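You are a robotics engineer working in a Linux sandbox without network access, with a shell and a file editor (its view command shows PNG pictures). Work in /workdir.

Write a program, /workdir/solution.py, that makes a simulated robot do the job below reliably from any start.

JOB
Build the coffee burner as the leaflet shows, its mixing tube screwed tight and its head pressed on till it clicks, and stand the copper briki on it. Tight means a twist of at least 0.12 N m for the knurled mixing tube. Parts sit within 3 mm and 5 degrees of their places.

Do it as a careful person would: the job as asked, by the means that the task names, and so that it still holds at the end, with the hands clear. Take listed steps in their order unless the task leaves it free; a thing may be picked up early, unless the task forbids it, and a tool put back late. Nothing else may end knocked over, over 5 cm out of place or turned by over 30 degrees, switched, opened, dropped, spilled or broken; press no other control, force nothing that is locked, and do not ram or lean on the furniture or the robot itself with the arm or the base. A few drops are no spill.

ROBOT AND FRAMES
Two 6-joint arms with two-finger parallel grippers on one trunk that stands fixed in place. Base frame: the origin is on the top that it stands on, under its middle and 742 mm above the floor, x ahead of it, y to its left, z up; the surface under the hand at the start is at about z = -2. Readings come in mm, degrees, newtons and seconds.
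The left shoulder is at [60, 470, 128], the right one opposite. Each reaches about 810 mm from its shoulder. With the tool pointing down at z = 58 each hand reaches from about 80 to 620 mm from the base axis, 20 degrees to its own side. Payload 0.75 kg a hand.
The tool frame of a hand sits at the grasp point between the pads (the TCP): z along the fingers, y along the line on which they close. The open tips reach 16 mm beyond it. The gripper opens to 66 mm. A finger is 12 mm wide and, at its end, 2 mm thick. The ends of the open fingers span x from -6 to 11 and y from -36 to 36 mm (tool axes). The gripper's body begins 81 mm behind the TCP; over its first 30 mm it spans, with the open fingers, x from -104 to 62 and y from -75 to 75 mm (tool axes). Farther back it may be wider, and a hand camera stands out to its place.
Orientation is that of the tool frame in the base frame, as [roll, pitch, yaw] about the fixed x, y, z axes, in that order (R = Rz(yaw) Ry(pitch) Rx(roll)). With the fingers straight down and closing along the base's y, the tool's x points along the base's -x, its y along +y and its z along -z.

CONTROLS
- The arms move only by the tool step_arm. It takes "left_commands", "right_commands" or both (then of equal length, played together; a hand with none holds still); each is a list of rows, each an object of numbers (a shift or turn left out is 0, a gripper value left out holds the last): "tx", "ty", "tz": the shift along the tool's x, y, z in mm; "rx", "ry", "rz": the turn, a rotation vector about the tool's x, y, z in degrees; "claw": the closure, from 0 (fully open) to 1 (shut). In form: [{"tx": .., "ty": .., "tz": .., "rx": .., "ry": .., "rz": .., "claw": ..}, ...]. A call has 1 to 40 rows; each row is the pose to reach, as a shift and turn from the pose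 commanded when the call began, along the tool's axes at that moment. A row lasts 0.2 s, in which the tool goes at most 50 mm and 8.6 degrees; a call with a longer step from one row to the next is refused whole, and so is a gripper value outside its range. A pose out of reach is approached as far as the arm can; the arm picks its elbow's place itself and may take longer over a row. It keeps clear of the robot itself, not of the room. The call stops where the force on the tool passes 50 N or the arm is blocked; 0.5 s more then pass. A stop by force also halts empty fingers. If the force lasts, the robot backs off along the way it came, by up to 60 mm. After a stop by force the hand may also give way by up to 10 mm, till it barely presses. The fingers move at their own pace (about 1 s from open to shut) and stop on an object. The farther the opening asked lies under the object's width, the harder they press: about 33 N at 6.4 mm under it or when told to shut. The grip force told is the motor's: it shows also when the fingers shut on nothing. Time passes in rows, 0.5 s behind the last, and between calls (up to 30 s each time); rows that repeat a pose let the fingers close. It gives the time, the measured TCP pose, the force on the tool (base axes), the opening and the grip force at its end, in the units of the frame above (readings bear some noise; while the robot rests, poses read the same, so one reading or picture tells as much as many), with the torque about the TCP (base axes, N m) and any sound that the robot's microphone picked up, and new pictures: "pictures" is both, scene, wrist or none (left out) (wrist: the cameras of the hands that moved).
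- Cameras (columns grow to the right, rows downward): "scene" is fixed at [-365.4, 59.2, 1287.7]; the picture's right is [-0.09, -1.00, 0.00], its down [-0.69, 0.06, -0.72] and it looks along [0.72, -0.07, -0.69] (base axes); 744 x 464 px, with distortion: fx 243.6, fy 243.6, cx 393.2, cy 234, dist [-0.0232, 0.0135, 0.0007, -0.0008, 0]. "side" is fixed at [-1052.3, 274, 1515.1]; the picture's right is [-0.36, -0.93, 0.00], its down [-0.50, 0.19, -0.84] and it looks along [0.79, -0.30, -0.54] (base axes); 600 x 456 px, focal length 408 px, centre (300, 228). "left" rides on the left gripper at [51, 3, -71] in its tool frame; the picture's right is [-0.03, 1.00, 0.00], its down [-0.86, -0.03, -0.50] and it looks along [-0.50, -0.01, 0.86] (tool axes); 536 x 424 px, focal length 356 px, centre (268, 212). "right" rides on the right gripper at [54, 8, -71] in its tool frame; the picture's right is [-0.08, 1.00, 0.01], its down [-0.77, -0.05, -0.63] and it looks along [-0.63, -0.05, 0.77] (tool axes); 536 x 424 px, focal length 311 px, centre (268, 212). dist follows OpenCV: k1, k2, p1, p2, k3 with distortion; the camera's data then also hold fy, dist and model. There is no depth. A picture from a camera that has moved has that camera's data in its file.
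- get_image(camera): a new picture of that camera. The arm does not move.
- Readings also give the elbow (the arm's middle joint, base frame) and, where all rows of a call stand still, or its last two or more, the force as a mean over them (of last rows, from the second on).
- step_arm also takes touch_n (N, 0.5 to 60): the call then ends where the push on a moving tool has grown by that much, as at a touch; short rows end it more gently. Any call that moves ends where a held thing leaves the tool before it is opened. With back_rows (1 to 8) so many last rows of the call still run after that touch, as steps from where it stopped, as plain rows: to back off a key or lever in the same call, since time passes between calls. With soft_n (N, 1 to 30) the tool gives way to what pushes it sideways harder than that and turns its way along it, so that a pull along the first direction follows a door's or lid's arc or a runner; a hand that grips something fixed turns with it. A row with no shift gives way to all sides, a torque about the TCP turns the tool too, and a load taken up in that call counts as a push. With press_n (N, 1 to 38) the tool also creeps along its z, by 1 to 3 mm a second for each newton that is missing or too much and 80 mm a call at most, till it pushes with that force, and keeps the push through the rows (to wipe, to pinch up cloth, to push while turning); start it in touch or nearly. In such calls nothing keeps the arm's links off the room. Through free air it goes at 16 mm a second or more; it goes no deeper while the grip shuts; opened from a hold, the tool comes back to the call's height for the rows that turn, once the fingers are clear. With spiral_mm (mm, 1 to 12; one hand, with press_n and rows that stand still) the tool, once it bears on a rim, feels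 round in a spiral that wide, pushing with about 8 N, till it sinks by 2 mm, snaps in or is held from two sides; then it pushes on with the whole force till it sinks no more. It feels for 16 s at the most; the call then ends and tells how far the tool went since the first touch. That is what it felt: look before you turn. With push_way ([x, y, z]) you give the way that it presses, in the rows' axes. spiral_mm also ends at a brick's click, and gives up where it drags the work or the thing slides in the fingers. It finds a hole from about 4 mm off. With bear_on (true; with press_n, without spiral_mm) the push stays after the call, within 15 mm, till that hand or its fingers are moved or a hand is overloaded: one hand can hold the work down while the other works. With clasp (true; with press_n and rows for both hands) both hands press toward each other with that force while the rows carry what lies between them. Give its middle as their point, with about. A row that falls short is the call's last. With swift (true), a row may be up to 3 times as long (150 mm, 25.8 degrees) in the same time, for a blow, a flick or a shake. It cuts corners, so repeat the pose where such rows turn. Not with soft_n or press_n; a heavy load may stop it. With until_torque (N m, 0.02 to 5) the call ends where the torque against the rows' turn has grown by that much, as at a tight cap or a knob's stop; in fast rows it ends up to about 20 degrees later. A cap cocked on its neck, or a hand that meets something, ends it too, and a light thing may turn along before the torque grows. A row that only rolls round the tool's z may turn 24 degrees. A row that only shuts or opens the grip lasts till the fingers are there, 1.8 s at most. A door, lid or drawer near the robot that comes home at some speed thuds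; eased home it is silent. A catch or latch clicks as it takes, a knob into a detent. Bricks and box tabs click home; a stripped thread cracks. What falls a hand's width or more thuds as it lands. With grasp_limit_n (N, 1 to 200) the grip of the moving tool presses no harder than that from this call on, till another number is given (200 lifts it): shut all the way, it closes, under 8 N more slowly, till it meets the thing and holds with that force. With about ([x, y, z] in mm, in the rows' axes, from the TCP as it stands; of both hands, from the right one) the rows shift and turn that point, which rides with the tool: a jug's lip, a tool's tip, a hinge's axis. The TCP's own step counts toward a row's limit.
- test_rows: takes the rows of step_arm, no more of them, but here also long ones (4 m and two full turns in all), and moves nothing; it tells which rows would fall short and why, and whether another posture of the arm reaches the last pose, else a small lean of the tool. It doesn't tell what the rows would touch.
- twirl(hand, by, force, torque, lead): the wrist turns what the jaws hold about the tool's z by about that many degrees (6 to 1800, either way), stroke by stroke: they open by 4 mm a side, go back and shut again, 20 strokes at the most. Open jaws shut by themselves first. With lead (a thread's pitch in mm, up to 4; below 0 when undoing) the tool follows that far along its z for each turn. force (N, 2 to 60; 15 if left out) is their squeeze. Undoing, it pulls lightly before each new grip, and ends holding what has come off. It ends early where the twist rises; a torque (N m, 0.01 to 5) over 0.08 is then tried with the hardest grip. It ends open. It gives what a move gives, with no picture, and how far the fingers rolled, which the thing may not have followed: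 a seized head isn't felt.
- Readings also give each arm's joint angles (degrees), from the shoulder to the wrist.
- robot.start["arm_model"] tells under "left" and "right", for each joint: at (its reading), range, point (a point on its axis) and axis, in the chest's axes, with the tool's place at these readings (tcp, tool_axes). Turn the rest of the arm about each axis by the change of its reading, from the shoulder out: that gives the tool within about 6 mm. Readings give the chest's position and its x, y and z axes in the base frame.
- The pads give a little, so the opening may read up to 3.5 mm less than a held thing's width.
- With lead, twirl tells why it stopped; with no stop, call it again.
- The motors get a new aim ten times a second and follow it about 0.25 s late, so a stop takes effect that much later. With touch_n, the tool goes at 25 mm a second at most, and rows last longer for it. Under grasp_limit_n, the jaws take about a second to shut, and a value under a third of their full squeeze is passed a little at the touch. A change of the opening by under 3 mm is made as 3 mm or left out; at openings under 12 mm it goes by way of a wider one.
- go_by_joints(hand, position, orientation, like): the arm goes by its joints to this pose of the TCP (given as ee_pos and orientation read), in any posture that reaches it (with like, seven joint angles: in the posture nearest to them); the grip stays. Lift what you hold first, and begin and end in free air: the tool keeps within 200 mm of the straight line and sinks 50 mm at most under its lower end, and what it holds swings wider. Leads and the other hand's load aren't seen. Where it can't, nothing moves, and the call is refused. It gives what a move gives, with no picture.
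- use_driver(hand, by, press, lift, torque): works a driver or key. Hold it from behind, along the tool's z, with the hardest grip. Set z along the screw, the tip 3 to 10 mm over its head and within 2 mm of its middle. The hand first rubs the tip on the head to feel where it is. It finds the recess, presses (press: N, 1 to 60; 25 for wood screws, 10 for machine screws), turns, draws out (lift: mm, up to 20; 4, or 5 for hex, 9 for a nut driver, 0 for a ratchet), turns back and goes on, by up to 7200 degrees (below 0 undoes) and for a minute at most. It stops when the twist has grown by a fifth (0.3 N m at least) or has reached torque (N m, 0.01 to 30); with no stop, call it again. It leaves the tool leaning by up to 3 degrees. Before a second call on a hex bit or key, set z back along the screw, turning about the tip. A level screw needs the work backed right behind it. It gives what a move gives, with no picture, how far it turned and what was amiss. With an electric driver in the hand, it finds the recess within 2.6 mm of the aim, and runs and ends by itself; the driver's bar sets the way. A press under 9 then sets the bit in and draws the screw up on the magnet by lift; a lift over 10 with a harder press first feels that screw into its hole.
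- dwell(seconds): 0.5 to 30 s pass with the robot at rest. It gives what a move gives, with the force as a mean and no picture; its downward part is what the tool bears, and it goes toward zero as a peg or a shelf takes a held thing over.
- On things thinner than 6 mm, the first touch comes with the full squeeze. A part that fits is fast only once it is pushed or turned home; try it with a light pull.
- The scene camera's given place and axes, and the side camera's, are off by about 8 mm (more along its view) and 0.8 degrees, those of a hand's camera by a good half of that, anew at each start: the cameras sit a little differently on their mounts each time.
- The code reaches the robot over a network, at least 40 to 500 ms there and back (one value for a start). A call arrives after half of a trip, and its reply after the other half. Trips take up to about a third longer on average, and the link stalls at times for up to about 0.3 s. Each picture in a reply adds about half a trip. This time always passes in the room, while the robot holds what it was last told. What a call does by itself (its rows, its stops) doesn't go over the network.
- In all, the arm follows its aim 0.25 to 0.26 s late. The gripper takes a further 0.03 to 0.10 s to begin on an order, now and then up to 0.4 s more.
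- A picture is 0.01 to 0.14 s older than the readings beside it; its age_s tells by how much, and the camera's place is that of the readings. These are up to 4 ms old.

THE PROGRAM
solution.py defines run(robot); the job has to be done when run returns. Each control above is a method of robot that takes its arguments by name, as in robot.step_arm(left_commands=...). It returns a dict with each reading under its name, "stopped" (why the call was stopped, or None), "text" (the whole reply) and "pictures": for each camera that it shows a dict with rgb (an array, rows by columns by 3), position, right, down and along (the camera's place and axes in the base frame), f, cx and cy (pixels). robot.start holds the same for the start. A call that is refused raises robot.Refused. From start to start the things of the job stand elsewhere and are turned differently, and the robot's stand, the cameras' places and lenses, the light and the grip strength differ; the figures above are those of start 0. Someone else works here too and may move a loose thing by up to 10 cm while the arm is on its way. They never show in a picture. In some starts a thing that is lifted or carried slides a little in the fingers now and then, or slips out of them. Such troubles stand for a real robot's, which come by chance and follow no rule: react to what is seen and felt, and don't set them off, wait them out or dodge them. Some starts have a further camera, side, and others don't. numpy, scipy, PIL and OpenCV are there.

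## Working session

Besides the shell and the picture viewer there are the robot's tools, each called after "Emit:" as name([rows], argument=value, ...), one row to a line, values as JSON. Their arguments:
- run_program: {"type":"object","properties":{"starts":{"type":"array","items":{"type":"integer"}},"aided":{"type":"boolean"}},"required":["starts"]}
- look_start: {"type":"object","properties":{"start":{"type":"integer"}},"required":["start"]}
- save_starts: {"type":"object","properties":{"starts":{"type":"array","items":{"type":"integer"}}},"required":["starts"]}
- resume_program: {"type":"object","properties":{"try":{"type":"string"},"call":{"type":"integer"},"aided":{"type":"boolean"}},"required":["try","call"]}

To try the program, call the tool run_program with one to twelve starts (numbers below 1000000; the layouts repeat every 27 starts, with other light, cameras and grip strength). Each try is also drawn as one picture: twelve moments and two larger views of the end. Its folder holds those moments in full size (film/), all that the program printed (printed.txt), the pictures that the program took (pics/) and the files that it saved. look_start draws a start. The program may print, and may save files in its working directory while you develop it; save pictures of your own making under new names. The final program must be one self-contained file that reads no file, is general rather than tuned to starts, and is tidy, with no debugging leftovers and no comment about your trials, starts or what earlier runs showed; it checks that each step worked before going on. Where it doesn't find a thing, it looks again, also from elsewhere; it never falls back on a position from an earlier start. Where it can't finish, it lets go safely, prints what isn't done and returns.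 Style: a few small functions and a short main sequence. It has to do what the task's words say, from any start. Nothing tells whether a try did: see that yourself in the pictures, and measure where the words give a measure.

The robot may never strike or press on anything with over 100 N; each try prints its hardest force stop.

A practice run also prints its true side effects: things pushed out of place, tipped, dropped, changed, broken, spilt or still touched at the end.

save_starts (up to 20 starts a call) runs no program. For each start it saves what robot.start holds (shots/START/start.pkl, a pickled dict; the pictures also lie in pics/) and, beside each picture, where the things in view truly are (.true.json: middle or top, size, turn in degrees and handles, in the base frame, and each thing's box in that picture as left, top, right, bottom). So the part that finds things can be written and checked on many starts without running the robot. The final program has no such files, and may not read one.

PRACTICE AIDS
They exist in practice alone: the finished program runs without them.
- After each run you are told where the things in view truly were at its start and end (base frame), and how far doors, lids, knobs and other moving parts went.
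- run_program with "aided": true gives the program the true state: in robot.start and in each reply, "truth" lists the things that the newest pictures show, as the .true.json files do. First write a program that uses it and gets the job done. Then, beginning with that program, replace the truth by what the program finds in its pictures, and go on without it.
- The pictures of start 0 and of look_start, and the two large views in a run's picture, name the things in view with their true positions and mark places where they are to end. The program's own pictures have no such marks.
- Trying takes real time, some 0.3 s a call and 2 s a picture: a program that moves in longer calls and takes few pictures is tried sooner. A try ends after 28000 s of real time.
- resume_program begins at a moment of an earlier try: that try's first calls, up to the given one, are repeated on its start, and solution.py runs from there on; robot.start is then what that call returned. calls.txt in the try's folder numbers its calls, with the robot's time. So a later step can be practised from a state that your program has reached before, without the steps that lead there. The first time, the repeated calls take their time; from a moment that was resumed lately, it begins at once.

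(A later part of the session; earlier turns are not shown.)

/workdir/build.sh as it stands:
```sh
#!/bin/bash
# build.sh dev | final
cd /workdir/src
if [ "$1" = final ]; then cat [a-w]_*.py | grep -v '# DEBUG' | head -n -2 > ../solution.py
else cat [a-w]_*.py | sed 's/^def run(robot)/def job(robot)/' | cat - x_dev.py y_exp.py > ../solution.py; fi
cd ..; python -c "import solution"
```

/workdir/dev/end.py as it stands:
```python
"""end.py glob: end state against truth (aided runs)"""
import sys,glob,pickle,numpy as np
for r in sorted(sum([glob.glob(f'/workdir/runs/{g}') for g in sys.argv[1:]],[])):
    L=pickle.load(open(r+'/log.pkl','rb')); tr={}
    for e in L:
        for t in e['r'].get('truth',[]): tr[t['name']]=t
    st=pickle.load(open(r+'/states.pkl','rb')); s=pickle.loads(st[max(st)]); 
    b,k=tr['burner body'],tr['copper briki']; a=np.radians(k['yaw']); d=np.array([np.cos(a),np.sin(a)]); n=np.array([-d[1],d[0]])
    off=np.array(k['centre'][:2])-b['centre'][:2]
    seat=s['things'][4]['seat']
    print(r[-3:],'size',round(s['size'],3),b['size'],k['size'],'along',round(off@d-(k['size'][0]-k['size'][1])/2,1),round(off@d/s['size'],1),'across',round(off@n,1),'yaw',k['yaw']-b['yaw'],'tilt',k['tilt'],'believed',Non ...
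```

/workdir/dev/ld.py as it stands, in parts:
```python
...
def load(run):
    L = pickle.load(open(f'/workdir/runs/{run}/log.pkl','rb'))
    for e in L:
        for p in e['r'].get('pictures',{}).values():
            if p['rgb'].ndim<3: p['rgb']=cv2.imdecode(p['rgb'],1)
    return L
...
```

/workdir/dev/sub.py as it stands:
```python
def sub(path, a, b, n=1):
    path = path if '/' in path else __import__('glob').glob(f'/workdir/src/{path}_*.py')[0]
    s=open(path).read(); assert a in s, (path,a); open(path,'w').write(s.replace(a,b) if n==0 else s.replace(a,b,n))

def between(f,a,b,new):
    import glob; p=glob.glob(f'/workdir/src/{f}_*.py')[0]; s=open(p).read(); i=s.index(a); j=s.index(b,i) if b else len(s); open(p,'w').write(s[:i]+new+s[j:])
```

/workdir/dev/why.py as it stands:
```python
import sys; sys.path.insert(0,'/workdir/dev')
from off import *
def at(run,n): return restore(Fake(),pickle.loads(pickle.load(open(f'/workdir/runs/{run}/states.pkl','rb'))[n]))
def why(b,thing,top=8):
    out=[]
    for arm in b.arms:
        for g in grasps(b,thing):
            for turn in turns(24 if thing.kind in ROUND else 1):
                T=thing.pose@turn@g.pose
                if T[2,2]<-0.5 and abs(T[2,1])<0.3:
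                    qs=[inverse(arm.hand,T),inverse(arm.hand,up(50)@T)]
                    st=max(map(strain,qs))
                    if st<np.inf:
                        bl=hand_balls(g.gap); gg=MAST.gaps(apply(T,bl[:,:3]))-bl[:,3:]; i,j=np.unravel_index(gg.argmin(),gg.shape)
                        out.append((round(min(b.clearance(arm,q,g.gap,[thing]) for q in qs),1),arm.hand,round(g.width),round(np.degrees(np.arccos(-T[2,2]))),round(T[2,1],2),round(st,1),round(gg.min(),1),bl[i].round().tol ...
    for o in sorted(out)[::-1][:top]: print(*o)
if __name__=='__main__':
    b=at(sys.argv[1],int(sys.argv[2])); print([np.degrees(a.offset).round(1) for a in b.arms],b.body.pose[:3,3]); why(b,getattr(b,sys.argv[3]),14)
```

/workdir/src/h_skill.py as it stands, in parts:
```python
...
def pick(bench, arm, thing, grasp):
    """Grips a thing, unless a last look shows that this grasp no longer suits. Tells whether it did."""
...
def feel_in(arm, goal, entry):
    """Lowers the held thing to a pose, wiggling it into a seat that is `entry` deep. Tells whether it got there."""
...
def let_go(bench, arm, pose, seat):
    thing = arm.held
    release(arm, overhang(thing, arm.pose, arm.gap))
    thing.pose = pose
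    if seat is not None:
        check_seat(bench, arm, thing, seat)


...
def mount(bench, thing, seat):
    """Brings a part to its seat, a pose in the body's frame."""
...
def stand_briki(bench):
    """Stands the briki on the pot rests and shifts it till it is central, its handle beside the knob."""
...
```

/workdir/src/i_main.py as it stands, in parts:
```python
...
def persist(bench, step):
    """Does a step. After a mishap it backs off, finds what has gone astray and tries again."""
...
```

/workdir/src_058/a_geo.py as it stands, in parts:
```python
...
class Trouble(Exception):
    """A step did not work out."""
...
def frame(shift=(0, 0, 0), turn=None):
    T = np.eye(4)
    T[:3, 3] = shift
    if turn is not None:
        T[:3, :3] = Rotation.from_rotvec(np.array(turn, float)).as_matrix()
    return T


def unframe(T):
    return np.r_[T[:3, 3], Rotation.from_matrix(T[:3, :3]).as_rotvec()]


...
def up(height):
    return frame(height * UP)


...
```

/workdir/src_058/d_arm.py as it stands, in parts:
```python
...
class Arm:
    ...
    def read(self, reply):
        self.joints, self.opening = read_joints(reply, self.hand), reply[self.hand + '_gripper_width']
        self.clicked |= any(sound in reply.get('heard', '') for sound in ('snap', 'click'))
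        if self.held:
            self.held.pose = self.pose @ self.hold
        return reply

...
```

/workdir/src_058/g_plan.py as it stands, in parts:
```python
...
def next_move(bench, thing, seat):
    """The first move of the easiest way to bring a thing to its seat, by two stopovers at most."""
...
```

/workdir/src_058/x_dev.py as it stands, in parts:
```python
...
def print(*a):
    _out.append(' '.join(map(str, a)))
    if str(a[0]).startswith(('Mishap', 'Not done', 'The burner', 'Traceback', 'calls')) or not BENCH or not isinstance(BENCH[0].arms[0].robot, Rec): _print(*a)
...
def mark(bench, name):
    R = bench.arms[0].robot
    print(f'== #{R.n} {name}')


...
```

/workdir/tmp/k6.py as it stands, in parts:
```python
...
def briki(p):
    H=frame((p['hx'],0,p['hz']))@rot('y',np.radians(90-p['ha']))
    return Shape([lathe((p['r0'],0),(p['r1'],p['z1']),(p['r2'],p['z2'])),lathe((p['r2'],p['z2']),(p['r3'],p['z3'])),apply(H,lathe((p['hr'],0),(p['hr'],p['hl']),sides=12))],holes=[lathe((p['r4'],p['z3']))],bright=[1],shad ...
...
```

Emit:
run_program(starts=[328,329,330,331,332,333,334,335], aided=true)

```text
start 328: the program ran to its end; ended at 1385 s after 841 calls; force stops 0; side effects: none; picture: runs/061_start328/film.png
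truly, at the start (base frame, mm): burner body middle [225.0, 34.0, 53.0], turned -62.0 degrees; flame cap middle [191.0, 222.0, 2.0], turned -83.0 degrees; pot rest middle [36.0, -132.0, 36.0], turned -115.0 degrees; pot rest middle [70.0, -148.0, 36.0], turned -115.0 degrees; pot rest middle [103.0, -163.0, 36.0], turned -115.0 degrees; pot rest middle [137.0, -179.0, 36.0], turned -115.0 degrees; copper briki middle [217.0, -337.0, 40.0], turned 40.0 degrees; knurled mixing tube middle [112.0, 174.0, 7.0], turned 125.0 degrees; burner head middle [97.0, 327.0, 3.0], turned -79.0 degrees; leaflet middle [502.0, 7.0, 123.0], turned -83.0 degrees; pot rest rack middle [80.0, -169.0, 6.0], turned -115.0 degrees; ouzo glass middle [601.0, -441.0, 52.0], turned -9.0 degrees
truly, at the end (base frame, mm): burner body middle [223.0, 36.0, 53.0], turned -62.0 degrees; flame cap middle [223.0, 36.0, 139.0], turned 9.0 degrees; pot rest middle [254.0, 53.0, 125.0], turned 28.0 degrees; pot rest middle [191.0, 21.0, 125.0], turned -152.0 degrees; pot rest middle [207.0, 67.0, 125.0], turned 119.0 degrees; pot rest middle [240.0, 5.0, 125.0], turned -62.0 degrees; copper briki middle [243.0, -1.0, 204.0], turned -62.0 degrees; knurled mixing tube middle [223.0, 36.0, 111.0], turned -19.0 degrees; burner head middle [223.0, 36.0, 131.0], turned 33.0 degrees; cappuccino cup middle [550.0, 557.0, 32.0], turned -115.0 degrees
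Mishap: the rest slipped out of the fingers
Mishap: no grasp suited the rest as it was
The burner is built and the briki is on it.
calls 841 cpu 151

start 329: the program ran to its end; ended at 1357 s after 785 calls; force stops 1, the hardest at 50 N; side effects: none; picture: runs/061_start329/film.png
truly, at the start (base frame, mm): burner body middle [184.0, -15.0, 46.0], turned -154.0 degrees; flame cap middle [24.0, 93.0, -1.0], turned 76.0 degrees; pot rest middle [237.0, -303.0, 30.0], turned -164.0 degrees; pot rest middle [246.0, -336.0, 30.0], turned -164.0 degrees; pot rest middle [256.0, -368.0, 30.0], turned -164.0 degrees; pot rest middle [266.0, -401.0, 30.0], turned -164.0 degrees; copper briki middle [61.0, -247.0, 35.0], turned -4.0 degrees; knurled mixing tube middle [55.0, 177.0, 4.0], turned 19.0 degrees; burner head middle [258.0, 122.0, 1.0], turned 69.0 degrees; ouzo glass middle [376.0, -619.0, 46.0], turned -131.0 degrees; pot rest rack middle [238.0, -356.0, 3.0], turned -164.0 degrees; cappuccino cup middle [602.0, 369.0, 30.0], turned -125.0 degrees; wine jug middle [650.0, 676.0, 49.0], turned -50.0 degrees
truly, at the end (base frame, mm): burner body middle [185.0, -19.0, 46.0], turned -154.0 degrees; flame cap middle [185.0, -19.0, 125.0], turned 69.0 degrees; pot rest middle [170.0, 9.0, 112.0], turned 115.0 degrees; pot rest middle [156.0, -34.0, 112.0], turned -154.0 degrees; pot rest middle [213.0, -5.0, 112.0], turned 26.0 degrees; pot rest middle [198.0, -49.0, 112.0], turned -64.0 degrees; copper briki middle [149.0, -36.0, 185.0], turned -155.0 degrees; knurled mixing tube middle [185.0, -19.0, 99.0], turned -67.0 degrees; burner head middle [185.0, -19.0, 117.0], turned 56.0 degrees; pot rest rack middle [237.0,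 -357.0, 3.0], turned -163.0 degrees; ouzo glass middle [376.0, -619.0, 46.0], turned -131.0 degrees
Mishap: the right arm fell short (stopped in row 3 (right hand): the force on the tool passed its limit at 50 N (the readings are from after the stop); the commanded pose is now the measured one)
The burner is built and the briki is on it.
calls 785 cpu 73

start 330: the program ran to its end; ended at 1125 s after 667 calls; force stops 0; side effects: none; picture: runs/061_start330/film.png
truly, at the start (base frame, mm): burner body middle [145.0, 99.0, 49.0], turned 36.0 degrees; flame cap middle [179.0, 398.0, 2.0], turned -157.0 degrees; pot rest middle [53.0, -284.0, 33.0], turned -39.0 degrees; pot rest middle [74.0, -258.0, 33.0], turned -39.0 degrees; pot rest middle [96.0, -232.0, 33.0], turned -39.0 degrees; pot rest middle [117.0, -207.0, 33.0], turned -39.0 degrees; copper briki middle [223.0, -104.0, 37.0], turned 21.0 degrees; knurled mixing tube middle [-4.0, -82.0, 7.0], turned -26.0 degrees; burner head middle [200.0, 260.0, 4.0], turned 83.0 degrees; leaflet middle [454.0, -8.0, 136.0], turned -94.0 degrees; pot rest rack middle [95.0, -254.0, 6.0], turned -39.0 degrees
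truly, at the end (base frame, mm): burner body middle [145.0, 99.0, 49.0], turned 36.0 degrees; pot rest middle [118.0, 81.0, 113.0], turned -144.0 degrees; pot rest middle [126.0, 124.0, 113.0], turned 126.0 degrees; pot rest middle [170.0, 117.0, 113.0], turned 36.0 degrees; pot rest middle [163.0, 72.0, 113.0], turned -54.0 degrees; copper briki middle [174.0, 120.0, 184.0], turned 36.0 degrees; knurled mixing tube middle [145.0, 99.0, 101.0], turned 120.0 degrees; burner head middle [145.0, 99.0, 119.0], turned 146.0 degrees; pot rest rack middle [96.0, -255.0, 6.0], turned -39.0 degrees; ouzo glass middle [562.0, -489.0, 48.0], turned -32.0 degrees
Mishap: the tube slipped out of the fingers
Mishap: the head is not seen where it should be
The burner is built and the briki is on it.
calls 667 cpu 78

start 331: the program ran to its end; ended at 1245 s after 738 calls; force stops 0; side effects: none; picture: runs/061_start331/film.png
truly, at the start (base frame, mm): burner body middle [185.0, 116.0, 52.0], turned -77.0 degrees; flame cap middle [268.0, 411.0, 4.0], turned 24.0 degrees; pot rest middle [11.0, -127.0, 36.0], turned -89.0 degrees; pot rest middle [45.0, -127.0, 36.0], turned -89.0 degrees; pot rest middle [80.0, -126.0, 36.0], turned -89.0 degrees; pot rest middle [115.0, -126.0, 36.0], turned -89.0 degrees; copper briki middle [211.0, -27.0, 40.0], turned 163.0 degrees; knurled mixing tube middle [330.0, 37.0, 9.0], turned 28.0 degrees; burner head middle [314.0, 204.0, 5.0], turned 133.0 degrees; leaflet middle [489.0, 31.0, 134.0], turned -98.0 degrees; pot rest rack middle [63.0, -141.0, 8.0], turned -89.0 degrees; ouzo glass middle [570.0, -411.0, 53.0], turned -32.0 degrees
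truly, at the end (base frame, mm): burner body middle [183.0, 117.0, 52.0], turned -76.0 degrees; flame cap middle [183.0, 117.0, 133.0], turned 65.0 degrees; pot rest middle [192.0, 85.0, 119.0], turned -76.0 degrees; pot rest middle [151.0, 108.0, 120.0], turned -166.0 degrees; pot rest middle [175.0, 149.0, 119.0], turned 104.0 degrees; pot rest middle [216.0, 124.0, 120.0], turned 14.0 degrees; copper briki middle [191.0, 79.0, 194.0], turned -78.0 degrees; knurled mixing tube middle [183.0, 117.0, 107.0], turned 83.0 degrees; burner head middle [183.0, 117.0, 125.0], turned 102.0 degrees; cappuccino cup middle [496.0, 596.0, 30.0], turned -66.0 degrees; ouzo glass middle [570.0, -411.0, 53.0], turned -32.0 degrees
The burner is built and the briki is on it.
calls 738 cpu 88

start 332: the program ran to its end; ended at 1031 s after 645 calls; force stops 0; side effects: none; picture: runs/061_start332/film.png
truly, at the start (base frame, mm): burner body middle [283.0, -116.0, 49.0], turned 99.0 degrees; flame cap middle [261.0, 44.0, -2.0], turned -53.0 degrees; pot rest middle [27.0, -153.0, 31.0], turned -109.0 degrees; pot rest middle [62.0, -165.0, 31.0], turned -109.0 degrees; pot rest middle [97.0, -178.0, 31.0], turned -109.0 degrees; pot rest middle [132.0, -190.0, 31.0], turned -109.0 degrees; copper briki middle [269.0, -389.0, 36.0], turned -57.0 degrees; knurled mixing tube middle [176.0, 179.0, 2.0], turned 34.0 degrees; burner head middle [119.0, -38.0, -1.0], turned -97.0 degrees; cappuccino cup middle [529.0, 506.0, 24.0], turned -56.0 degrees; ouzo glass middle [647.0, -593.0, 44.0], turned -4.0 degrees; wine jug middle [447.0, 794.0, 53.0], turned -33.0 degrees
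truly, at the end (base frame, mm): burner body middle [283.0, -121.0, 49.0], turned 98.0 degrees; flame cap middle [283.0, -121.0, 135.0], turned -73.0 degrees; pot rest middle [279.0, -86.0, 120.0], turned 98.0 degrees; pot rest middle [248.0, -126.0, 121.0], turned -172.0 degrees; pot rest middle [289.0, -156.0, 121.0], turned -82.0 degrees; copper briki middle [279.0, -79.0, 200.0], turned 96.0 degrees; knurled mixing tube middle [283.0, -121.0, 107.0], turned 142.0 degrees; burner head middle [283.0, -121.0, 127.0], turned -118.0 degrees; cappuccino cup middle [529.0, 506.0, 24.0], turned -56.0 degrees; pot rest rack middle [74.0, -190.0, 2.0], turned -109.0 degrees
The burner is built and the briki is on it.
calls 645 cpu 65

start 333: the program ran to its end; ended at 1062 s after 655 calls; force stops 0; side effects: none; picture: runs/061_start333/film.png
truly, at the start (base frame, mm): burner body middle [254.0, 60.0, 49.0], turned 29.0 degrees; flame cap middle [117.0, 201.0, -1.0], turned 123.0 degrees; pot rest middle [321.0, -165.0, 32.0], turned -175.0 degrees; pot rest middle [324.0, -201.0, 32.0], turned -175.0 degrees; pot rest middle [327.0, -237.0, 32.0], turned -175.0 degrees; pot rest middle [330.0, -273.0, 32.0], turned -175.0 degrees; copper briki middle [166.0, -189.0, 37.0], turned 13.0 degrees; knurled mixing tube middle [88.0, 26.0, 4.0], turned -73.0 degrees; burner head middle [-3.0, 192.0, 1.0], turned -151.0 degrees; leaflet middle [513.0, -70.0, 132.0], turned -95.0 degrees; pot rest rack middle [311.0, -220.0, 4.0], turned -175.0 degrees
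truly, at the end (base frame, mm): burner body middle [251.0, 60.0, 49.0], turned 26.0 degrees; flame cap middle [251.0, 60.0, 133.0], turned 134.0 degrees; pot rest middle [281.0, 75.0, 119.0], turned 26.0 degrees; pot rest middle [267.0, 30.0, 119.0], turned -64.0 degrees; pot rest middle [220.0, 44.0, 119.0], turned -154.0 degrees; pot rest middle [235.0, 90.0, 119.0], turned 116.0 degrees; copper briki middle [288.0, 77.0, 196.0], turned 26.0 degrees; knurled mixing tube middle [251.0, 60.0, 105.0], turned 134.0 degrees; burner head middle [251.0, 60.0, 125.0], turned -109.0 degrees; pot rest rack middle [309.0, -222.0, 4.0], turned -176.0 degrees; ouzo glass middle [556.0, -544.0, 42.0], turned -125.0 degrees
The burner is built and the briki is on it.
calls 655 cpu 74

start 334: the program ran to its end; ended at 2201 s after 1128 calls; force stops 0; side effects: none; picture: runs/061_start334/film.png
truly, at the start (base frame, mm): burner body middle [238.0, 104.0, 45.0], turned 135.0 degrees; flame cap middle [-6.0, 282.0, -2.0], turned -109.0 degrees; pot rest middle [315.0, -204.0, 29.0], turned 168.0 degrees; pot rest middle [307.0, -237.0, 29.0], turned 168.0 degrees; pot rest middle [300.0, -270.0, 29.0], turned 167.0 degrees; pot rest middle [293.0, -304.0, 29.0], turned 168.0 degrees; copper briki middle [244.0, -104.0, 33.0], turned 14.0 degrees; knurled mixing tube middle [86.0, -24.0, 2.0], turned -56.0 degrees; burner head middle [75.0, 136.0, -1.0], turned -115.0 degrees; leaflet middle [500.0, 8.0, 130.0], turned -85.0 degrees; pot rest rack middle [290.0, -251.0, 2.0], turned 168.0 degrees
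truly, at the end (base frame, mm): burner body middle [238.0, 106.0, 45.0], turned 134.0 degrees; flame cap middle [239.0, 106.0, 124.0], turned -169.0 degrees; pot rest middle [261.0, 128.0, 111.0], turned 45.0 degrees; pot rest middle [216.0, 129.0, 111.0], turned 135.0 degrees; pot rest middle [216.0, 83.0, 111.0], turned -136.0 degrees; pot rest middle [261.0, 82.0, 111.0], turned -45.0 degrees; copper briki middle [213.0, 132.0, 184.0], turned 134.0 degrees; knurled mixing tube middle [238.0, 106.0, 98.0], turned 116.0 degrees; burner head middle [238.0, 106.0, 117.0], turned -85.0 degrees; pot rest rack middle [287.0, -252.0, 2.0], turned 168.0 degrees; cappuccino cup middle [528.0, 487.0, 28.0], turned -123.0 degrees; ouzo glass middle [553.0, -488.0, 44.0], turned -90.0 degrees
Mishap: the briki does not come to stand centrally
Mishap: the briki does not come to stand centrally
The burner is built and the briki is on it.
calls 1128 cpu 95

start 335: the program ran to its end; ended at 1342 s after 716 calls; force stops 0; side effects: none; picture: runs/061_start335/film.png
truly, at the start (base frame, mm): burner body middle [213.0, 19.0, 50.0], turned 29.0 degrees; flame cap middle [132.0, 262.0, 3.0], turned 70.0 degrees; pot rest middle [193.0, -193.0, 34.0], turned -55.0 degrees; pot rest middle [220.0, -173.0, 34.0], turned -54.0 degrees; pot rest middle [248.0, -153.0, 34.0], turned -54.0 degrees; pot rest middle [275.0, -134.0, 34.0], turned -54.0 degrees; copper briki middle [47.0, -230.0, 38.0], turned 88.0 degrees; knurled mixing tube middle [6.0, 248.0, 8.0], turned 160.0 degrees; burner head middle [214.0, 173.0, 4.0], turned 122.0 degrees; leaflet middle [479.0, 76.0, 130.0], turned -100.0 degrees; pot rest rack middle [242.0, -174.0, 7.0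], turned -54.0 degrees; ouzo glass middle [520.0, -509.0, 46.0], turned -91.0 degrees
truly, at the end (base frame, mm): burner body middle [211.0, 22.0, 50.0], turned 28.0 degrees; flame cap middle [212.0, 21.0, 129.0], turned -171.0 degrees; pot rest middle [181.0, 7.0, 116.0], turned -152.0 degrees; pot rest middle [195.0, 51.0, 116.0], turned 118.0 degrees; pot rest middle [227.0, -8.0, 116.0], turned -62.0 degrees; copper briki middle [243.0, 40.0, 187.0], turned 28.0 degrees; knurled mixing tube middle [211.0, 22.0, 102.0], turned -138.0 degrees; burner head middle [211.0, 22.0, 121.0], turned 77.0 degrees; ouzo glass middle [520.0, -509.0, 46.0], turned -91.0 degrees; pot rest rack middle [238.0, -179.0, 7.0], turned -54.0 degrees; cappuccino cup middle [558.0, 545.0, 34.0], turned -135.0 degrees
The burner is built and the briki is on it.
calls 716 cpu 71
```

```bash
cd /workdir; rm -rf src_061; cp -r src src_061; python dev/end.py '06[01]*' '059*' | awk '{for(i=1;i<=NF;i++) if($i=="along") printf "%s:(%s,%s,%s) ", $1,$(i+1),$(i+4),$(i+6)}'; echo; grep -h shows runs/061*/out.txt | sort -k3 -n | head -3; sed -n '/== .* briki/,$p' runs/061_start334/out.txt | grep -v -e 'sunk' | cut -c1-110 | head -48
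```

```text
312:(1.4,-0.0,-1.0) 313:(1.5,1.6,0.0) 314:(0.2,-0.8,0.0) 315:(0.1,-0.8,-1.0) 316:(-0.4,1.3,-1.0) 317:(0.1,1.4,0.0) 318:(-0.9,2.3,0.0) 319:(0.6,-1.4,1.0) 320:(-1.0,0.7,0.0) 321:(-0.6,-0.1,0.0) 322:(-1.4,0.2,0.0) 323:(0.1,-1.6,-1.0) 324:(-0.9,-0.1,0.0) 325:(-0.3,0.0,0.0) 326:(-0.3,1.2,0.0) 327:(-0.5,0.9,0.0) 328:(0.6,0.3,0.0) 329:(2.3,0.2,-1.0) 330:(-1.2,-0.1,0.0) 331:(-0.2,-0.1,-2.0) 332:(0.7,-0.4,-2.0) 333:(0.7,-0.9,0.0) 334:(-1.9,-0.1,0.0) 335:(-1.3,0.9,0.0) 
   shows rest 0.62 1
   shows rest 0.62 1
   shows rest 0.63 1
== #605 briki cost 1.4 left lean 25 w 49.5 to [236.25 105.43 138.97]
   #608 look briki 0.88 [-3.88  1.62 -0.45] [0.11 0.36 0.26] 0.65
   #613 down [ 0.16  0.76  0.26 -0.25  0.01 -0.01]
   #614 grip 48.2 -1.3
   #618 in hand briki 0.6 [-0.14 -0.71  0.32] [-0.2  -0.18 -0.72]
   #620 look body 0.33 [0.46 0.01 0.26] [-0.04 -0.05 -0.04] 1
   #623 look body 0.71 [ 1.81 -1.33 -0.21] [-0.09  0.06  0.1 ] 0.9
   #623 in hand briki 0.53 [ 0.9  -0.68  0.76] [-0.45 -0.96 -0.17]
   #636 over [-0.2  -0.36  2.67] [ 0.25 -0.35  0.02]
      #637 land 1.0 [ 0.69 -0.73]
      #638 land 1.0 [ 0.74 -0.84]
   #646 look body 0.9 [-1.88  0.85 -0.04] [ 0.   -0.01 -0.03] 1
   #646 look briki 0.74 [ 2.5  -2.23 -0.22] [-0.01  0.11 -0.79] 1
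   seat briki [-3.35 -0.22 -0.2   0.08 -0.07 -0.79]
== #646 briki nudge 0.4 left
   #649 look briki 0.87 [ 0.46 -0.27  0.72] [-0.17 -0.17 -0.84] 0.7
   #655 down [-0.39 -0.04  0.33 -0.02 -0.15 -0.04]
   #656 grip 49.7 0.2
   #660 over [-0.37 -0.31  3.63] [-0.17 -0.    0.11]
      #661 land -0.0 [ 0.26 -1.41]
      #662 land -0.3 [ 0.3  -1.56]
   #670 look body 0.77 [ 0.49 -0.06  0.61] [-0.01 -0.    0.01] 1
   #670 look briki 0.67 [ 1.16 -2.48 -0.66] [ 0.17  0.06 -0.3 ] 1
   seat briki [-2.59  0.91 -0.65 -0.08 -0.17 -0.3 ]
== #670 briki nudge 0.4 left
   #674 look briki 0.88 [-0.28 -0.53  0.43] [-0.3   0.13 -0.33] 0.75
   #678 down [-0.75 -0.18 -0.78  0.05 -0.13  0.  ]
   #679 grip 49.7 0.2
   #685 over [ 0.26 -0.41  3.41] [-0.37 -0.11  0.45]
      #686 land -0.3 [ 1.03 -1.18]
      #687 land -0.8 [ 1.22 -1.67]
   #694 look body 0.89 [ 0.03 -0.03 -0.24] [ 0.   -0.01 -0.  ] 1
   #694 look briki 0.72 [ 0.98 -1.81 -0.44] [0.1  0.05 0.85] 1
   seat briki [-1.98  0.56 -0.43 -0.03 -0.1   0.86]
== #694 briki nudge 0.4 left
   #697 look briki 0.87 [ 0.12 -0.49  0.54] [-0.2   0.06  0.37] 0.69
   #701 down [-0.16 -0.5  -0.41 -0.09 -0.05 -0.01]
   #702 grip 49.6 0.1
   #707 over [-0.45 -0.33  3.98] [-0.15  0.1   0.18]
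      #708 land -0.5 [-0.33 -0.71]
      #709 land -0.5 [-0.19 -0.96]
   #716 look body 0.82 [-0.56  0.38 -0.33] [ 0.    0.   -0.14] 1
   #716 look briki 0.68 [ 0.32 -2.69 -0.88] [ 0.16  0.12 -0.11] 1
   seat briki [-2.15  1.64 -0.88 -0.03 -0.2  -0.11]
== #716 briki nudge 0.4 left
   #719 look briki 0.87 [ 0.32 -0.39  1.4 ] [-0.32  0.2  -0.43] 0.7
   #725 down [-0.61  0.28 -0.68 -0.27 -0.34 -0.29]
   #726 grip 49.7 0.2
```

```bash
cd /workdir; cat > dev/bk.py <<'E'
"""bk.py globs: briki believed vs true offsets at each seat check"""
import sys,glob,pickle,re,numpy as np
rows=[];pairs=[];first=[];N=[]
for r in sorted(sum([glob.glob(f'/workdir/runs/{g}') for g in sys.argv[1:]],[])):
    txt=open(r+'/out.txt').read(); ms=re.findall(r'#(\d+) look briki.*\n   seat briki \[(.*)\]',txt)
    if not ms: continue
    L={e['n']:e for e in pickle.load(open(r+'/log.pkl','rb'))}; F={(f['n'],f['kind']):f for f in pickle.load(open(r+'/fits.pkl','rb'))}; seq=[]
    for n,v in ms:
        v=np.array(v.split(),float); tr={t['name']:t for t in L[int(n)]['r']['truth']}; f=F[int(n),'briki']; seq.append(v[:2])
        if 'burner body' not in tr or 'copper briki' not in tr: continue
        b,k=tr['burner body'],tr['copper briki']; a=np.radians(k['yaw']); R=np.array([[np.cos(a),np.sin(a)],[-np.sin(a),np.cos(a)]])
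        off=R@(np.array(k['centre'][:2])-b['centre'][:2])-(40*f['size'],0); cam=(np.linalg.inv(f['pose'])@f['cam'])[:3,3]
        rows.append([*(off-v[:2]),*(cam[:2]/cam[2]),*off,n==ms[-1][0]])
    pairs+=[np.r_[a,b] for a,b in zip(seq[1:],seq[2:])]; first+=[np.r_[a,b] for a,b in zip(seq[:1],seq[1:2])]; N.append(len(seq)-1)
A=np.array(rows); A=A[np.abs(A[:,:2]).max(1)<5]; print(len(A),'err mean',A[:,:2].mean(0).round(2),'sd',A[:,:2].std(0).round(2),'cam slope',(A[:,:2]*A[:,2:4]).sum()/(A[:,2:4]**2).sum(),'cam sd',A[:,2:4].std(0).round(2),A[:,2:4].mean(0).round(2))
E=A[A[:,6]>0]; print('end',len(E),E[:,4:6].mean(0).round(2),E[:,4:6].std(0).round(2),np.sort(np.hypot(E[:,4],E[:,5]))[-6:].round(1))
print('nudges',np.bincount(N))
for P in (np.array(first),np.array(pairs)):
    P=P[np.abs(P).max(1)<8]; print(len(P),'slope',((P[:,:2]*P[:,2:]).sum()/(P[:,:2]**2).sum()).round(2),'rms',np.sqrt((P**2).mean(0)).round(2))
E
python dev/bk.py '04[1259]_*' '05[289]*' '06*'
```

```text
184 err mean [-0.06 -0.02] sd [0.62 0.61] cam slope -0.6524850376920682 cam sd [0.12 0.11] [-0.02  0.  ]
end 64 [-0.09 -0.07] [0.87 0.96] [2.  2.  2.  2.1 2.4 2.4]
nudges [24 20  9  6  2  0  0  0  0  0  1  0  0  0  0  0  0  0  0  0  1  0  0  0
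  0  0  1]
40 slope 0.12 rms [2.25 1.97 1.23 1.17]
80 slope 0.7 rms [2.01 2.47 1.9  2.39]
```

```bash
cd /workdir; python - <<'E'
import sys; sys.path.insert(0,'dev')
from sub import *
between('h','def stand_briki','def back_off','''def stand_briki(bench):
    """Stands the briki on the pot rests and shifts it till it is central, its handle beside the knob."""
    briki, seat, misses = bench.briki, up(158.9 * bench.size), []
    for tolerance in np.linspace(1.3, 2.2, 7):
        mount(bench, briki, seat)
        shift = inv(briki.seat) @ seat
        if norm(shift[:2, 3]) < tolerance and abs(unframe(shift)[5]) < 0.05:
            return
        misses.append(shift[:3, 3] * (1, 1, 0))
        lead = np.clip(0.6 * sum(misses[1:]), -3, 3)  # allows for the drift that the earlier shifts have shown
        move = next_move(bench, briki, seat)
        mark(bench, f'briki nudge {move.cost:.1f} {move.arm.hand} {lead}')  # DEBUG
        shallow = move.grasp._replace(pose=up(4) @ move.grasp.pose)  # on the flat of the pads, the rim stays level
        if move.cost < np.inf and pick(bench, move.arm, briki, shallow):
            goal = briki.taken_from @ shift @ frame(lead)
            feel_in(move.arm, goal, 0)
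            let_go(bench, move.arm, goal, seat)
    raise Trouble('the briki does not come to stand centrally')


''')
E
cat > src/y_exp.py <<'E'
RESUME = ('061_start334', 646)
MAX_MISHAPS = 4
INJECT = {}
def experiment(bench):
    persist(bench, stand_briki)
E
./build.sh; python - <<'E'
import sys; sys.path.insert(0,'/workdir/dev')
from why import *
b=at('061_start334',646); print(b.briki.seat, frame(np.clip(0.6*sum([]),-3,3))[:3,3])
E
```

```text
None [0. 0. 0.]
```

Emit:
resume_program(try="061_start334", call=646, aided=true)

```text
start 334: the program ran to its end; ended at 1395 s after 40 calls; force stops 0; side effects: none; picture: runs/062_start334/film.png
truly, at the start (base frame, mm): burner body middle [238.0, 104.0, 45.0], turned 135.0 degrees; flame cap middle [-6.0, 282.0, -2.0], turned -109.0 degrees; pot rest middle [315.0, -204.0, 29.0], turned 168.0 degrees; pot rest middle [307.0, -237.0, 29.0], turned 168.0 degrees; pot rest middle [300.0, -270.0, 29.0], turned 167.0 degrees; pot rest middle [293.0, -304.0, 29.0], turned 168.0 degrees; copper briki middle [244.0, -104.0, 33.0], turned 14.0 degrees; knurled mixing tube middle [86.0, -24.0, 2.0], turned -56.0 degrees; burner head middle [75.0, 136.0, -1.0], turned -115.0 degrees; leaflet middle [500.0, 8.0, 130.0], turned -85.0 degrees; pot rest rack middle [290.0, -251.0, 2.0], turned 168.0 degrees
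truly, at the end (base frame, mm): burner body middle [238.0, 106.0, 45.0], turned 134.0 degrees; flame cap middle [239.0, 106.0, 124.0], turned -169.0 degrees; pot rest middle [262.0, 128.0, 111.0], turned 44.0 degrees; pot rest middle [216.0, 129.0, 111.0], turned 134.0 degrees; pot rest middle [216.0, 83.0, 111.0], turned -136.0 degrees; pot rest middle [262.0, 83.0, 111.0], turned -46.0 degrees; copper briki middle [212.0, 132.0, 184.0], turned 135.0 degrees; knurled mixing tube middle [238.0, 106.0, 98.0], turned 116.0 degrees; burner head middle [238.0, 106.0, 117.0], turned -85.0 degrees; leaflet middle [500.0, 8.0, 130.0], turned -85.0 degrees; pot rest rack middle [287.0, -252.0, 2.0], turned 168.0 degrees; ouzo glass middle [553.0, -488.0, 44.0], turned -90.0 degrees
calls 686 cpu 4
```

```bash
cd /workdir; grep -E '^==|seat' runs/062_start334/out.txt | cut -c1-100
```

```text
== #646 briki cost 0.4 left lean 12 w 49.5 to [236.3  105.19 138.73]
   seat briki [-0.65  0.13 -0.04  0.08  0.09  0.55]
```

```bash
cd /workdir; printf 'RESUME = None\nMAX_MISHAPS = 16\nINJECT = {}\n' > src/y_exp.py; ./build.sh; rm -rf src_063; cp -r src src_063
```

```text
(no output)
```

Emit:
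run_program(starts=[336,337,338,339,340,341,342,343], aided=true)

```text
start 336: the program ran to its end; ended at 1169 s after 790 calls; force stops 0; side effects: none; picture: runs/063_start336/film.png
truly, at the start (base frame, mm): burner body middle [225.0, -105.0, 50.0], turned -170.0 degrees; flame cap middle [128.0, 55.0, -1.0], turned 128.0 degrees; pot rest middle [214.0, -429.0, 32.0], turned -89.0 degrees; pot rest middle [251.0, -428.0, 32.0], turned -89.0 degrees; pot rest middle [287.0, -427.0, 32.0], turned -89.0 degrees; pot rest middle [324.0, -426.0, 32.0], turned -89.0 degrees; copper briki middle [149.0, -258.0, 37.0], turned 175.0 degrees; knurled mixing tube middle [252.0, 43.0, 4.0], turned 19.0 degrees; burner head middle [157.0, 281.0, 0.0], turned 130.0 degrees; cappuccino cup middle [415.0, 467.0, 28.0], turned -105.0 degrees; pot rest rack middle [269.0, -442.0, 3.0], turned -89.0 degrees; ouzo glass middle [604.0, -484.0, 41.0], turned -56.0 degrees; wine jug middle [409.0, 791.0, 53.0], turned -30.0 degrees; leaflet middle [429.0, 79.0, 127.0], turned -78.0 degrees
truly, at the end (base frame, mm): burner body middle [230.0, -103.0, 50.0], turned -175.0 degrees; flame cap middle [230.0, -103.0, 135.0], turned 104.0 degrees; pot rest middle [227.0, -67.0, 121.0], turned 95.0 degrees; pot rest middle [195.0, -106.0, 120.0], turned -175.0 degrees; pot rest middle [233.0, -138.0, 120.0], turned -85.0 degrees; pot rest middle [266.0, -100.0, 121.0], turned 5.0 degrees; copper briki middle [188.0, -106.0, 199.0], turned -175.0 degrees; knurled mixing tube middle [230.0, -103.0, 107.0], turned -50.0 degrees; burner head middle [230.0, -103.0, 127.0], turned -89.0 degrees; pot rest rack middle [266.0, -443.0, 3.0], turned -88.0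 degrees; cappuccino cup middle [415.0, 467.0, 28.0], turned -105.0 degrees
The burner is built and the briki is on it.
calls 790 cpu 81

start 337: the program ran to its end; ended at 1077 s after 638 calls; force stops 0; side effects: none; picture: runs/063_start337/film.png
truly, at the start (base frame, mm): burner body middle [222.0, 117.0, 52.0], turned 30.0 degrees; flame cap middle [126.0, 338.0, 1.0], turned 34.0 degrees; pot rest middle [351.0, -308.0, 34.0], turned -45.0 degrees; pot rest middle [377.0, -282.0, 34.0], turned -46.0 degrees; pot rest middle [403.0, -257.0, 34.0], turned -45.0 degrees; pot rest middle [429.0, -231.0, 34.0], turned -45.0 degrees; copper briki middle [158.0, -159.0, 39.0], turned 167.0 degrees; knurled mixing tube middle [186.0, -33.0, 6.0], turned -62.0 degrees; burner head middle [73.0, 58.0, 3.0], turned 20.0 degrees; leaflet middle [447.0, 84.0, 136.0], turned -76.0 degrees; pot rest rack middle [400.0, -280.0, 6.0], turned -45.0 degrees
truly, at the end (base frame, mm): burner body middle [219.0, 119.0, 52.0], turned 30.0 degrees; flame cap middle [220.0, 118.0, 136.0], turned -86.0 degrees; pot rest middle [202.0, 148.0, 122.0], turned 120.0 degrees; pot rest middle [189.0, 101.0, 122.0], turned -150.0 degrees; pot rest middle [236.0, 88.0, 122.0], turned -60.0 degrees; pot rest middle [249.0, 136.0, 122.0], turned 30.0 degrees; copper briki middle [254.0, 138.0, 199.0], turned 30.0 degrees; knurled mixing tube middle [219.0, 119.0, 108.0], turned 114.0 degrees; burner head middle [219.0, 119.0, 128.0], turned 70.0 degrees; cappuccino cup middle [376.0, 620.0, 29.0], turned -140.0 degrees; pot rest rack middle [397.0, -283.0, 6.0], turned -45.0 degrees
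The burner is built and the briki is on it.
calls 638 cpu 73

start 338: the program ran to its end; ended at 1082 s after 658 calls; force stops 0; side effects: none; picture: runs/063_start338/film.png
truly, at the start (base frame, mm): burner body middle [290.0, -8.0, 49.0], turned -73.0 degrees; flame cap middle [261.0, 146.0, -2.0], turned 153.0 degrees; pot rest middle [51.0, -240.0, 32.0], turned -38.0 degrees; pot rest middle [73.0, -211.0, 32.0], turned -38.0 degrees; pot rest middle [96.0, -182.0, 32.0], turned -38.0 degrees; pot rest middle [118.0, -153.0, 32.0], turned -38.0 degrees; copper briki middle [242.0, -218.0, 36.0], turned 81.0 degrees; knurled mixing tube middle [27.0, 231.0, 3.0], turned 73.0 degrees; burner head middle [136.0, 53.0, -1.0], turned 14.0 degrees; cappuccino cup middle [568.0, 471.0, 26.0], turned -141.0 degrees; pot rest rack middle [96.0, -205.0, 3.0], turned -38.0 degrees; ouzo glass middle [604.0, -477.0, 44.0], turned -21.0 degrees; wine jug middle [516.0, 815.0, 50.0], turned -38.0 degrees
truly, at the end (base frame, mm): burner body middle [289.0, -12.0, 49.0], turned -75.0 degrees; flame cap middle [290.0, -12.0, 135.0], turned 47.0 degrees; pot rest middle [279.0, 22.0, 120.0], turned 105.0 degrees; pot rest middle [254.0, -21.0, 120.0], turned -165.0 degrees; pot rest middle [299.0, -46.0, 120.0], turned -75.0 degrees; pot rest middle [323.0, -3.0, 120.0], turned 15.0 degrees; copper briki middle [299.0, -52.0, 199.0], turned -76.0 degrees; knurled mixing tube middle [289.0, -12.0, 106.0], turned -144.0 degrees; burner head middle [289.0, -12.0, 126.0], turned 0.0 degrees; pot rest rack middle [95.0, -210.0, 3.0], turned -38.0 degrees
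The burner is built and the briki is on it.
calls 658 cpu 79

start 339: the program ran to its end; ended at 1279 s after 693 calls; force stops 0; side effects: none; picture: runs/063_start339/film.png
truly, at the start (base frame, mm): burner body middle [178.0, -80.0, 51.0], turned 45.0 degrees; flame cap middle [-27.0, 216.0, 3.0], turned 117.0 degrees; pot rest middle [148.0, -231.0, 35.0], turned -117.0 degrees; pot rest middle [179.0, -247.0, 35.0], turned -117.0 degrees; pot rest middle [210.0, -263.0, 35.0], turned -117.0 degrees; pot rest middle [241.0, -279.0, 35.0], turned -117.0 degrees; copper briki middle [213.0, -432.0, 39.0], turned -129.0 degrees; knurled mixing tube middle [199.0, 86.0, 7.0], turned 162.0 degrees; burner head middle [14.0, 129.0, 4.0], turned -177.0 degrees; ouzo glass middle [433.0, -594.0, 51.0], turned -13.0 degrees; cappuccino cup middle [548.0, 396.0, 31.0], turned -92.0 degrees; leaflet middle [442.0, -189.0, 128.0], turned -100.0 degrees; wine jug middle [597.0, 683.0, 54.0], turned -47.0 degrees; pot rest rack middle [188.0, -267.0, 7.0], turned -117.0 degrees
truly, at the end (base frame, mm): burner body middle [179.0, -81.0, 51.0], turned 42.0 degrees; flame cap middle [179.0, -81.0, 133.0], turned -8.0 degrees; pot rest middle [201.0, -105.0, 119.0], turned -48.0 degrees; pot rest middle [154.0, -103.0, 119.0], turned -138.0 degrees; pot rest middle [158.0, -55.0, 119.0], turned 132.0 degrees; pot rest middle [204.0, -58.0, 119.0], turned 42.0 degrees; copper briki middle [209.0, -53.0, 194.0], turned 42.0 degrees; knurled mixing tube middle [179.0, -81.0, 106.0], turned -89.0 degrees; burner head middle [179.0, -81.0, 125.0], turned -62.0 degrees; ouzo glass middle [433.0, -594.0, 51.0], turned -13.0 degrees; pot rest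 rack middle [187.0, -270.0, 7.0], turned -117.0 degrees; leaflet middle [442.0, -189.0, 128.0], turned -100.0 degrees; cappuccino cup middle [548.0, 396.0, 31.0], turned -92.0 degrees
Mishap: the tube is not seen where it should be
The burner is built and the briki is on it.
calls 693 cpu 75

start 340: the program ran to its end; ended at 1047 s after 660 calls; force stops 0; side effects: none; picture: runs/063_start340/film.png
truly, at the start (base frame, mm): burner body middle [297.0, 37.0, 53.0], turned -48.0 degrees; flame cap middle [143.0, -2.0, -1.0], turned 93.0 degrees; pot rest middle [379.0, -212.0, 34.0], turned 101.0 degrees; pot rest middle [340.0, -220.0, 34.0], turned 101.0 degrees; pot rest middle [302.0, -227.0, 34.0], turned 101.0 degrees; pot rest middle [264.0, -235.0, 34.0], turned 101.0 degrees; copper briki middle [259.0, -80.0, 39.0], turned 0.0 degrees; knurled mixing tube middle [85.0, 306.0, 4.0], turned -1.0 degrees; burner head middle [159.0, 73.0, 0.0], turned -96.0 degrees; leaflet middle [515.0, 57.0, 123.0], turned -94.0 degrees; pot rest rack middle [318.0, -208.0, 3.0], turned 101.0 degrees; ouzo glass middle [616.0, -448.0, 46.0], turned -84.0 degrees
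truly, at the end (base frame, mm): burner body middle [296.0, 37.0, 53.0], turned -48.0 degrees; flame cap middle [296.0, 37.0, 143.0], turned 105.0 degrees; pot rest middle [323.0, 62.0, 128.0], turned 42.0 degrees; pot rest middle [272.0, 65.0, 128.0], turned 132.0 degrees; pot rest middle [268.0, 12.0, 128.0], turned -138.0 degrees; pot rest middle [321.0, 10.0, 128.0], turned -48.0 degrees; copper briki middle [325.0, 5.0, 211.0], turned -48.0 degrees; knurled mixing tube middle [296.0, 37.0, 113.0], turned 42.0 degrees; burner head middle [296.0, 37.0, 134.0], turned -83.0 degrees; pot rest rack middle [315.0, -211.0, 3.0], turned 101.0 degrees
The burner is built and the briki is on it.
calls 660 cpu 88

start 341: the program ran to its end; ended at 1285 s after 743 calls; force stops 0; side effects: none; picture: runs/063_start341/film.png
truly, at the start (base frame, mm): burner body middle [223.0, 36.0, 48.0], turned 31.0 degrees; flame cap middle [-12.0, 243.0, -3.0], turned -148.0 degrees; pot rest middle [163.0, -293.0, 30.0], turned -127.0 degrees; pot rest middle [193.0, -315.0, 30.0], turned -127.0 degrees; pot rest middle [222.0, -337.0, 30.0], turned -127.0 degrees; pot rest middle [251.0, -359.0, 30.0], turned -127.0 degrees; copper briki middle [132.0, -177.0, 35.0], turned 178.0 degrees; knurled mixing tube middle [121.0, 228.0, 2.0], turned 89.0 degrees; burner head middle [196.0, 404.0, -2.0], turned 95.0 degrees; leaflet middle [465.0, 52.0, 131.0], turned -90.0 degrees; pot rest rack middle [198.0, -337.0, 1.0], turned -127.0 degrees; ouzo glass middle [619.0, -444.0, 40.0], turned -100.0 degrees
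truly, at the end (base frame, mm): burner body middle [221.0, 39.0, 48.0], turned 30.0 degrees; flame cap middle [221.0, 39.0, 133.0], turned 3.0 degrees; pot rest middle [251.0, 57.0, 118.0], turned 30.0 degrees; pot rest middle [203.0, 69.0, 118.0], turned 120.0 degrees; pot rest middle [190.0, 23.0, 118.0], turned -150.0 degrees; pot rest middle [238.0, 9.0, 118.0], turned -60.0 degrees; copper briki middle [257.0, 60.0, 197.0], turned 30.0 degrees; knurled mixing tube middle [221.0, 39.0, 105.0], turned -162.0 degrees; burner head middle [221.0, 39.0, 125.0], turned 179.0 degrees; pot rest rack middle [197.0, -339.0, 1.0], turned -127.0 degrees; cappuccino cup middle [440.0, 591.0, 23.0], turned -142.0 degrees
Mishap: the head slipped out of the fingers
The burner is built and the briki is on it.
calls 743 cpu 80

start 342: the program ran to its end; ended at 1194 s after 723 calls; force stops 0; side effects: none; picture: runs/063_start342/film.png
truly, at the start (base frame, mm): burner body middle [243.0, 49.0, 54.0], turned 102.0 degrees; flame cap middle [214.0, 232.0, 4.0], turned -116.0 degrees; pot rest middle [198.0, -95.0, 37.0], turned -77.0 degrees; pot rest middle [233.0, -87.0, 37.0], turned -77.0 degrees; pot rest middle [269.0, -79.0, 37.0], turned -77.0 degrees; pot rest middle [304.0, -71.0, 37.0], turned -77.0 degrees; copper briki middle [193.0, -254.0, 42.0], turned 13.0 degrees; knurled mixing tube middle [125.0, 130.0, 9.0], turned 98.0 degrees; burner head middle [61.0, 293.0, 5.0], turned -109.0 degrees; leaflet middle [491.0, 72.0, 135.0], turned -88.0 degrees; pot rest rack middle [254.0, -97.0, 8.0], turned -77.0 degrees; ouzo glass middle [494.0, -407.0, 50.0], turned -103.0 degrees
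truly, at the end (base frame, mm): burner body middle [243.0, 51.0, 54.0], turned 102.0 degrees; flame cap middle [243.0, 51.0, 139.0], turned 36.0 degrees; pot rest middle [236.0, 85.0, 125.0], turned 102.0 degrees; pot rest middle [277.0, 58.0, 125.0], turned 12.0 degrees; pot rest middle [209.0, 43.0, 125.0], turned -168.0 degrees; pot rest middle [251.0, 17.0, 125.0], turned -78.0 degrees; copper briki middle [232.0, 91.0, 203.0], turned 105.0 degrees; knurled mixing tube middle [243.0, 51.0, 111.0], turned 127.0 degrees; burner head middle [243.0, 51.0, 131.0], turned 41.0 degrees; ouzo glass middle [494.0, -407.0, 50.0], turned -103.0 degrees; cappuccino cup middle [525.0, 578.0, 32.0], turned -137.0 degrees
Mishap: the cap is not seen where it should be
The burner is built and the briki is on it.
calls 723 cpu 92

start 343: the program ran to its end; ended at 1369 s after 651 calls; force stops 0; side effects: none; picture: runs/063_start343/film.png
truly, at the start (base frame, mm): burner body middle [207.0, 38.0, 47.0], turned 109.0 degrees; flame cap middle [35.0, 98.0, -3.0], turned 148.0 degrees; pot rest middle [2.0, -93.0, 30.0], turned -96.0 degrees; pot rest middle [38.0, -97.0, 30.0], turned -96.0 degrees; pot rest middle [74.0, -101.0, 30.0], turned -96.0 degrees; pot rest middle [110.0, -105.0, 30.0], turned -96.0 degrees; copper briki middle [145.0, -317.0, 35.0], turned 9.0 degrees; knurled mixing tube middle [230.0, -129.0, 2.0], turned 100.0 degrees; burner head middle [154.0, 271.0, -1.0], turned 43.0 degrees; leaflet middle [395.0, 93.0, 133.0], turned -82.0 degrees; pot rest rack middle [54.0, -114.0, 2.0], turned -96.0 degrees
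truly, at the end (base frame, mm): burner body middle [205.0, 38.0, 47.0], turned 105.0 degrees; flame cap middle [205.0, 38.0, 131.0], turned 25.0 degrees; pot rest middle [195.0, 72.0, 117.0], turned 106.0 degrees; pot rest middle [171.0, 29.0, 117.0], turned -165.0 degrees; pot rest middle [215.0, 3.0, 117.0], turned -75.0 degrees; pot rest middle [240.0, 47.0, 117.0], turned 16.0 degrees; copper briki middle [178.0, 8.0, 195.0], turned -134.0 degrees; knurled mixing tube middle [205.0, 38.0, 103.0], turned -172.0 degrees; burner head middle [205.0, 38.0, 123.0], turned -107.0 degrees; cappuccino cup middle [371.0, 543.0, 27.0], turned -70.0 degrees
The burner is built and the briki is on it.
calls 651 cpu 85
```

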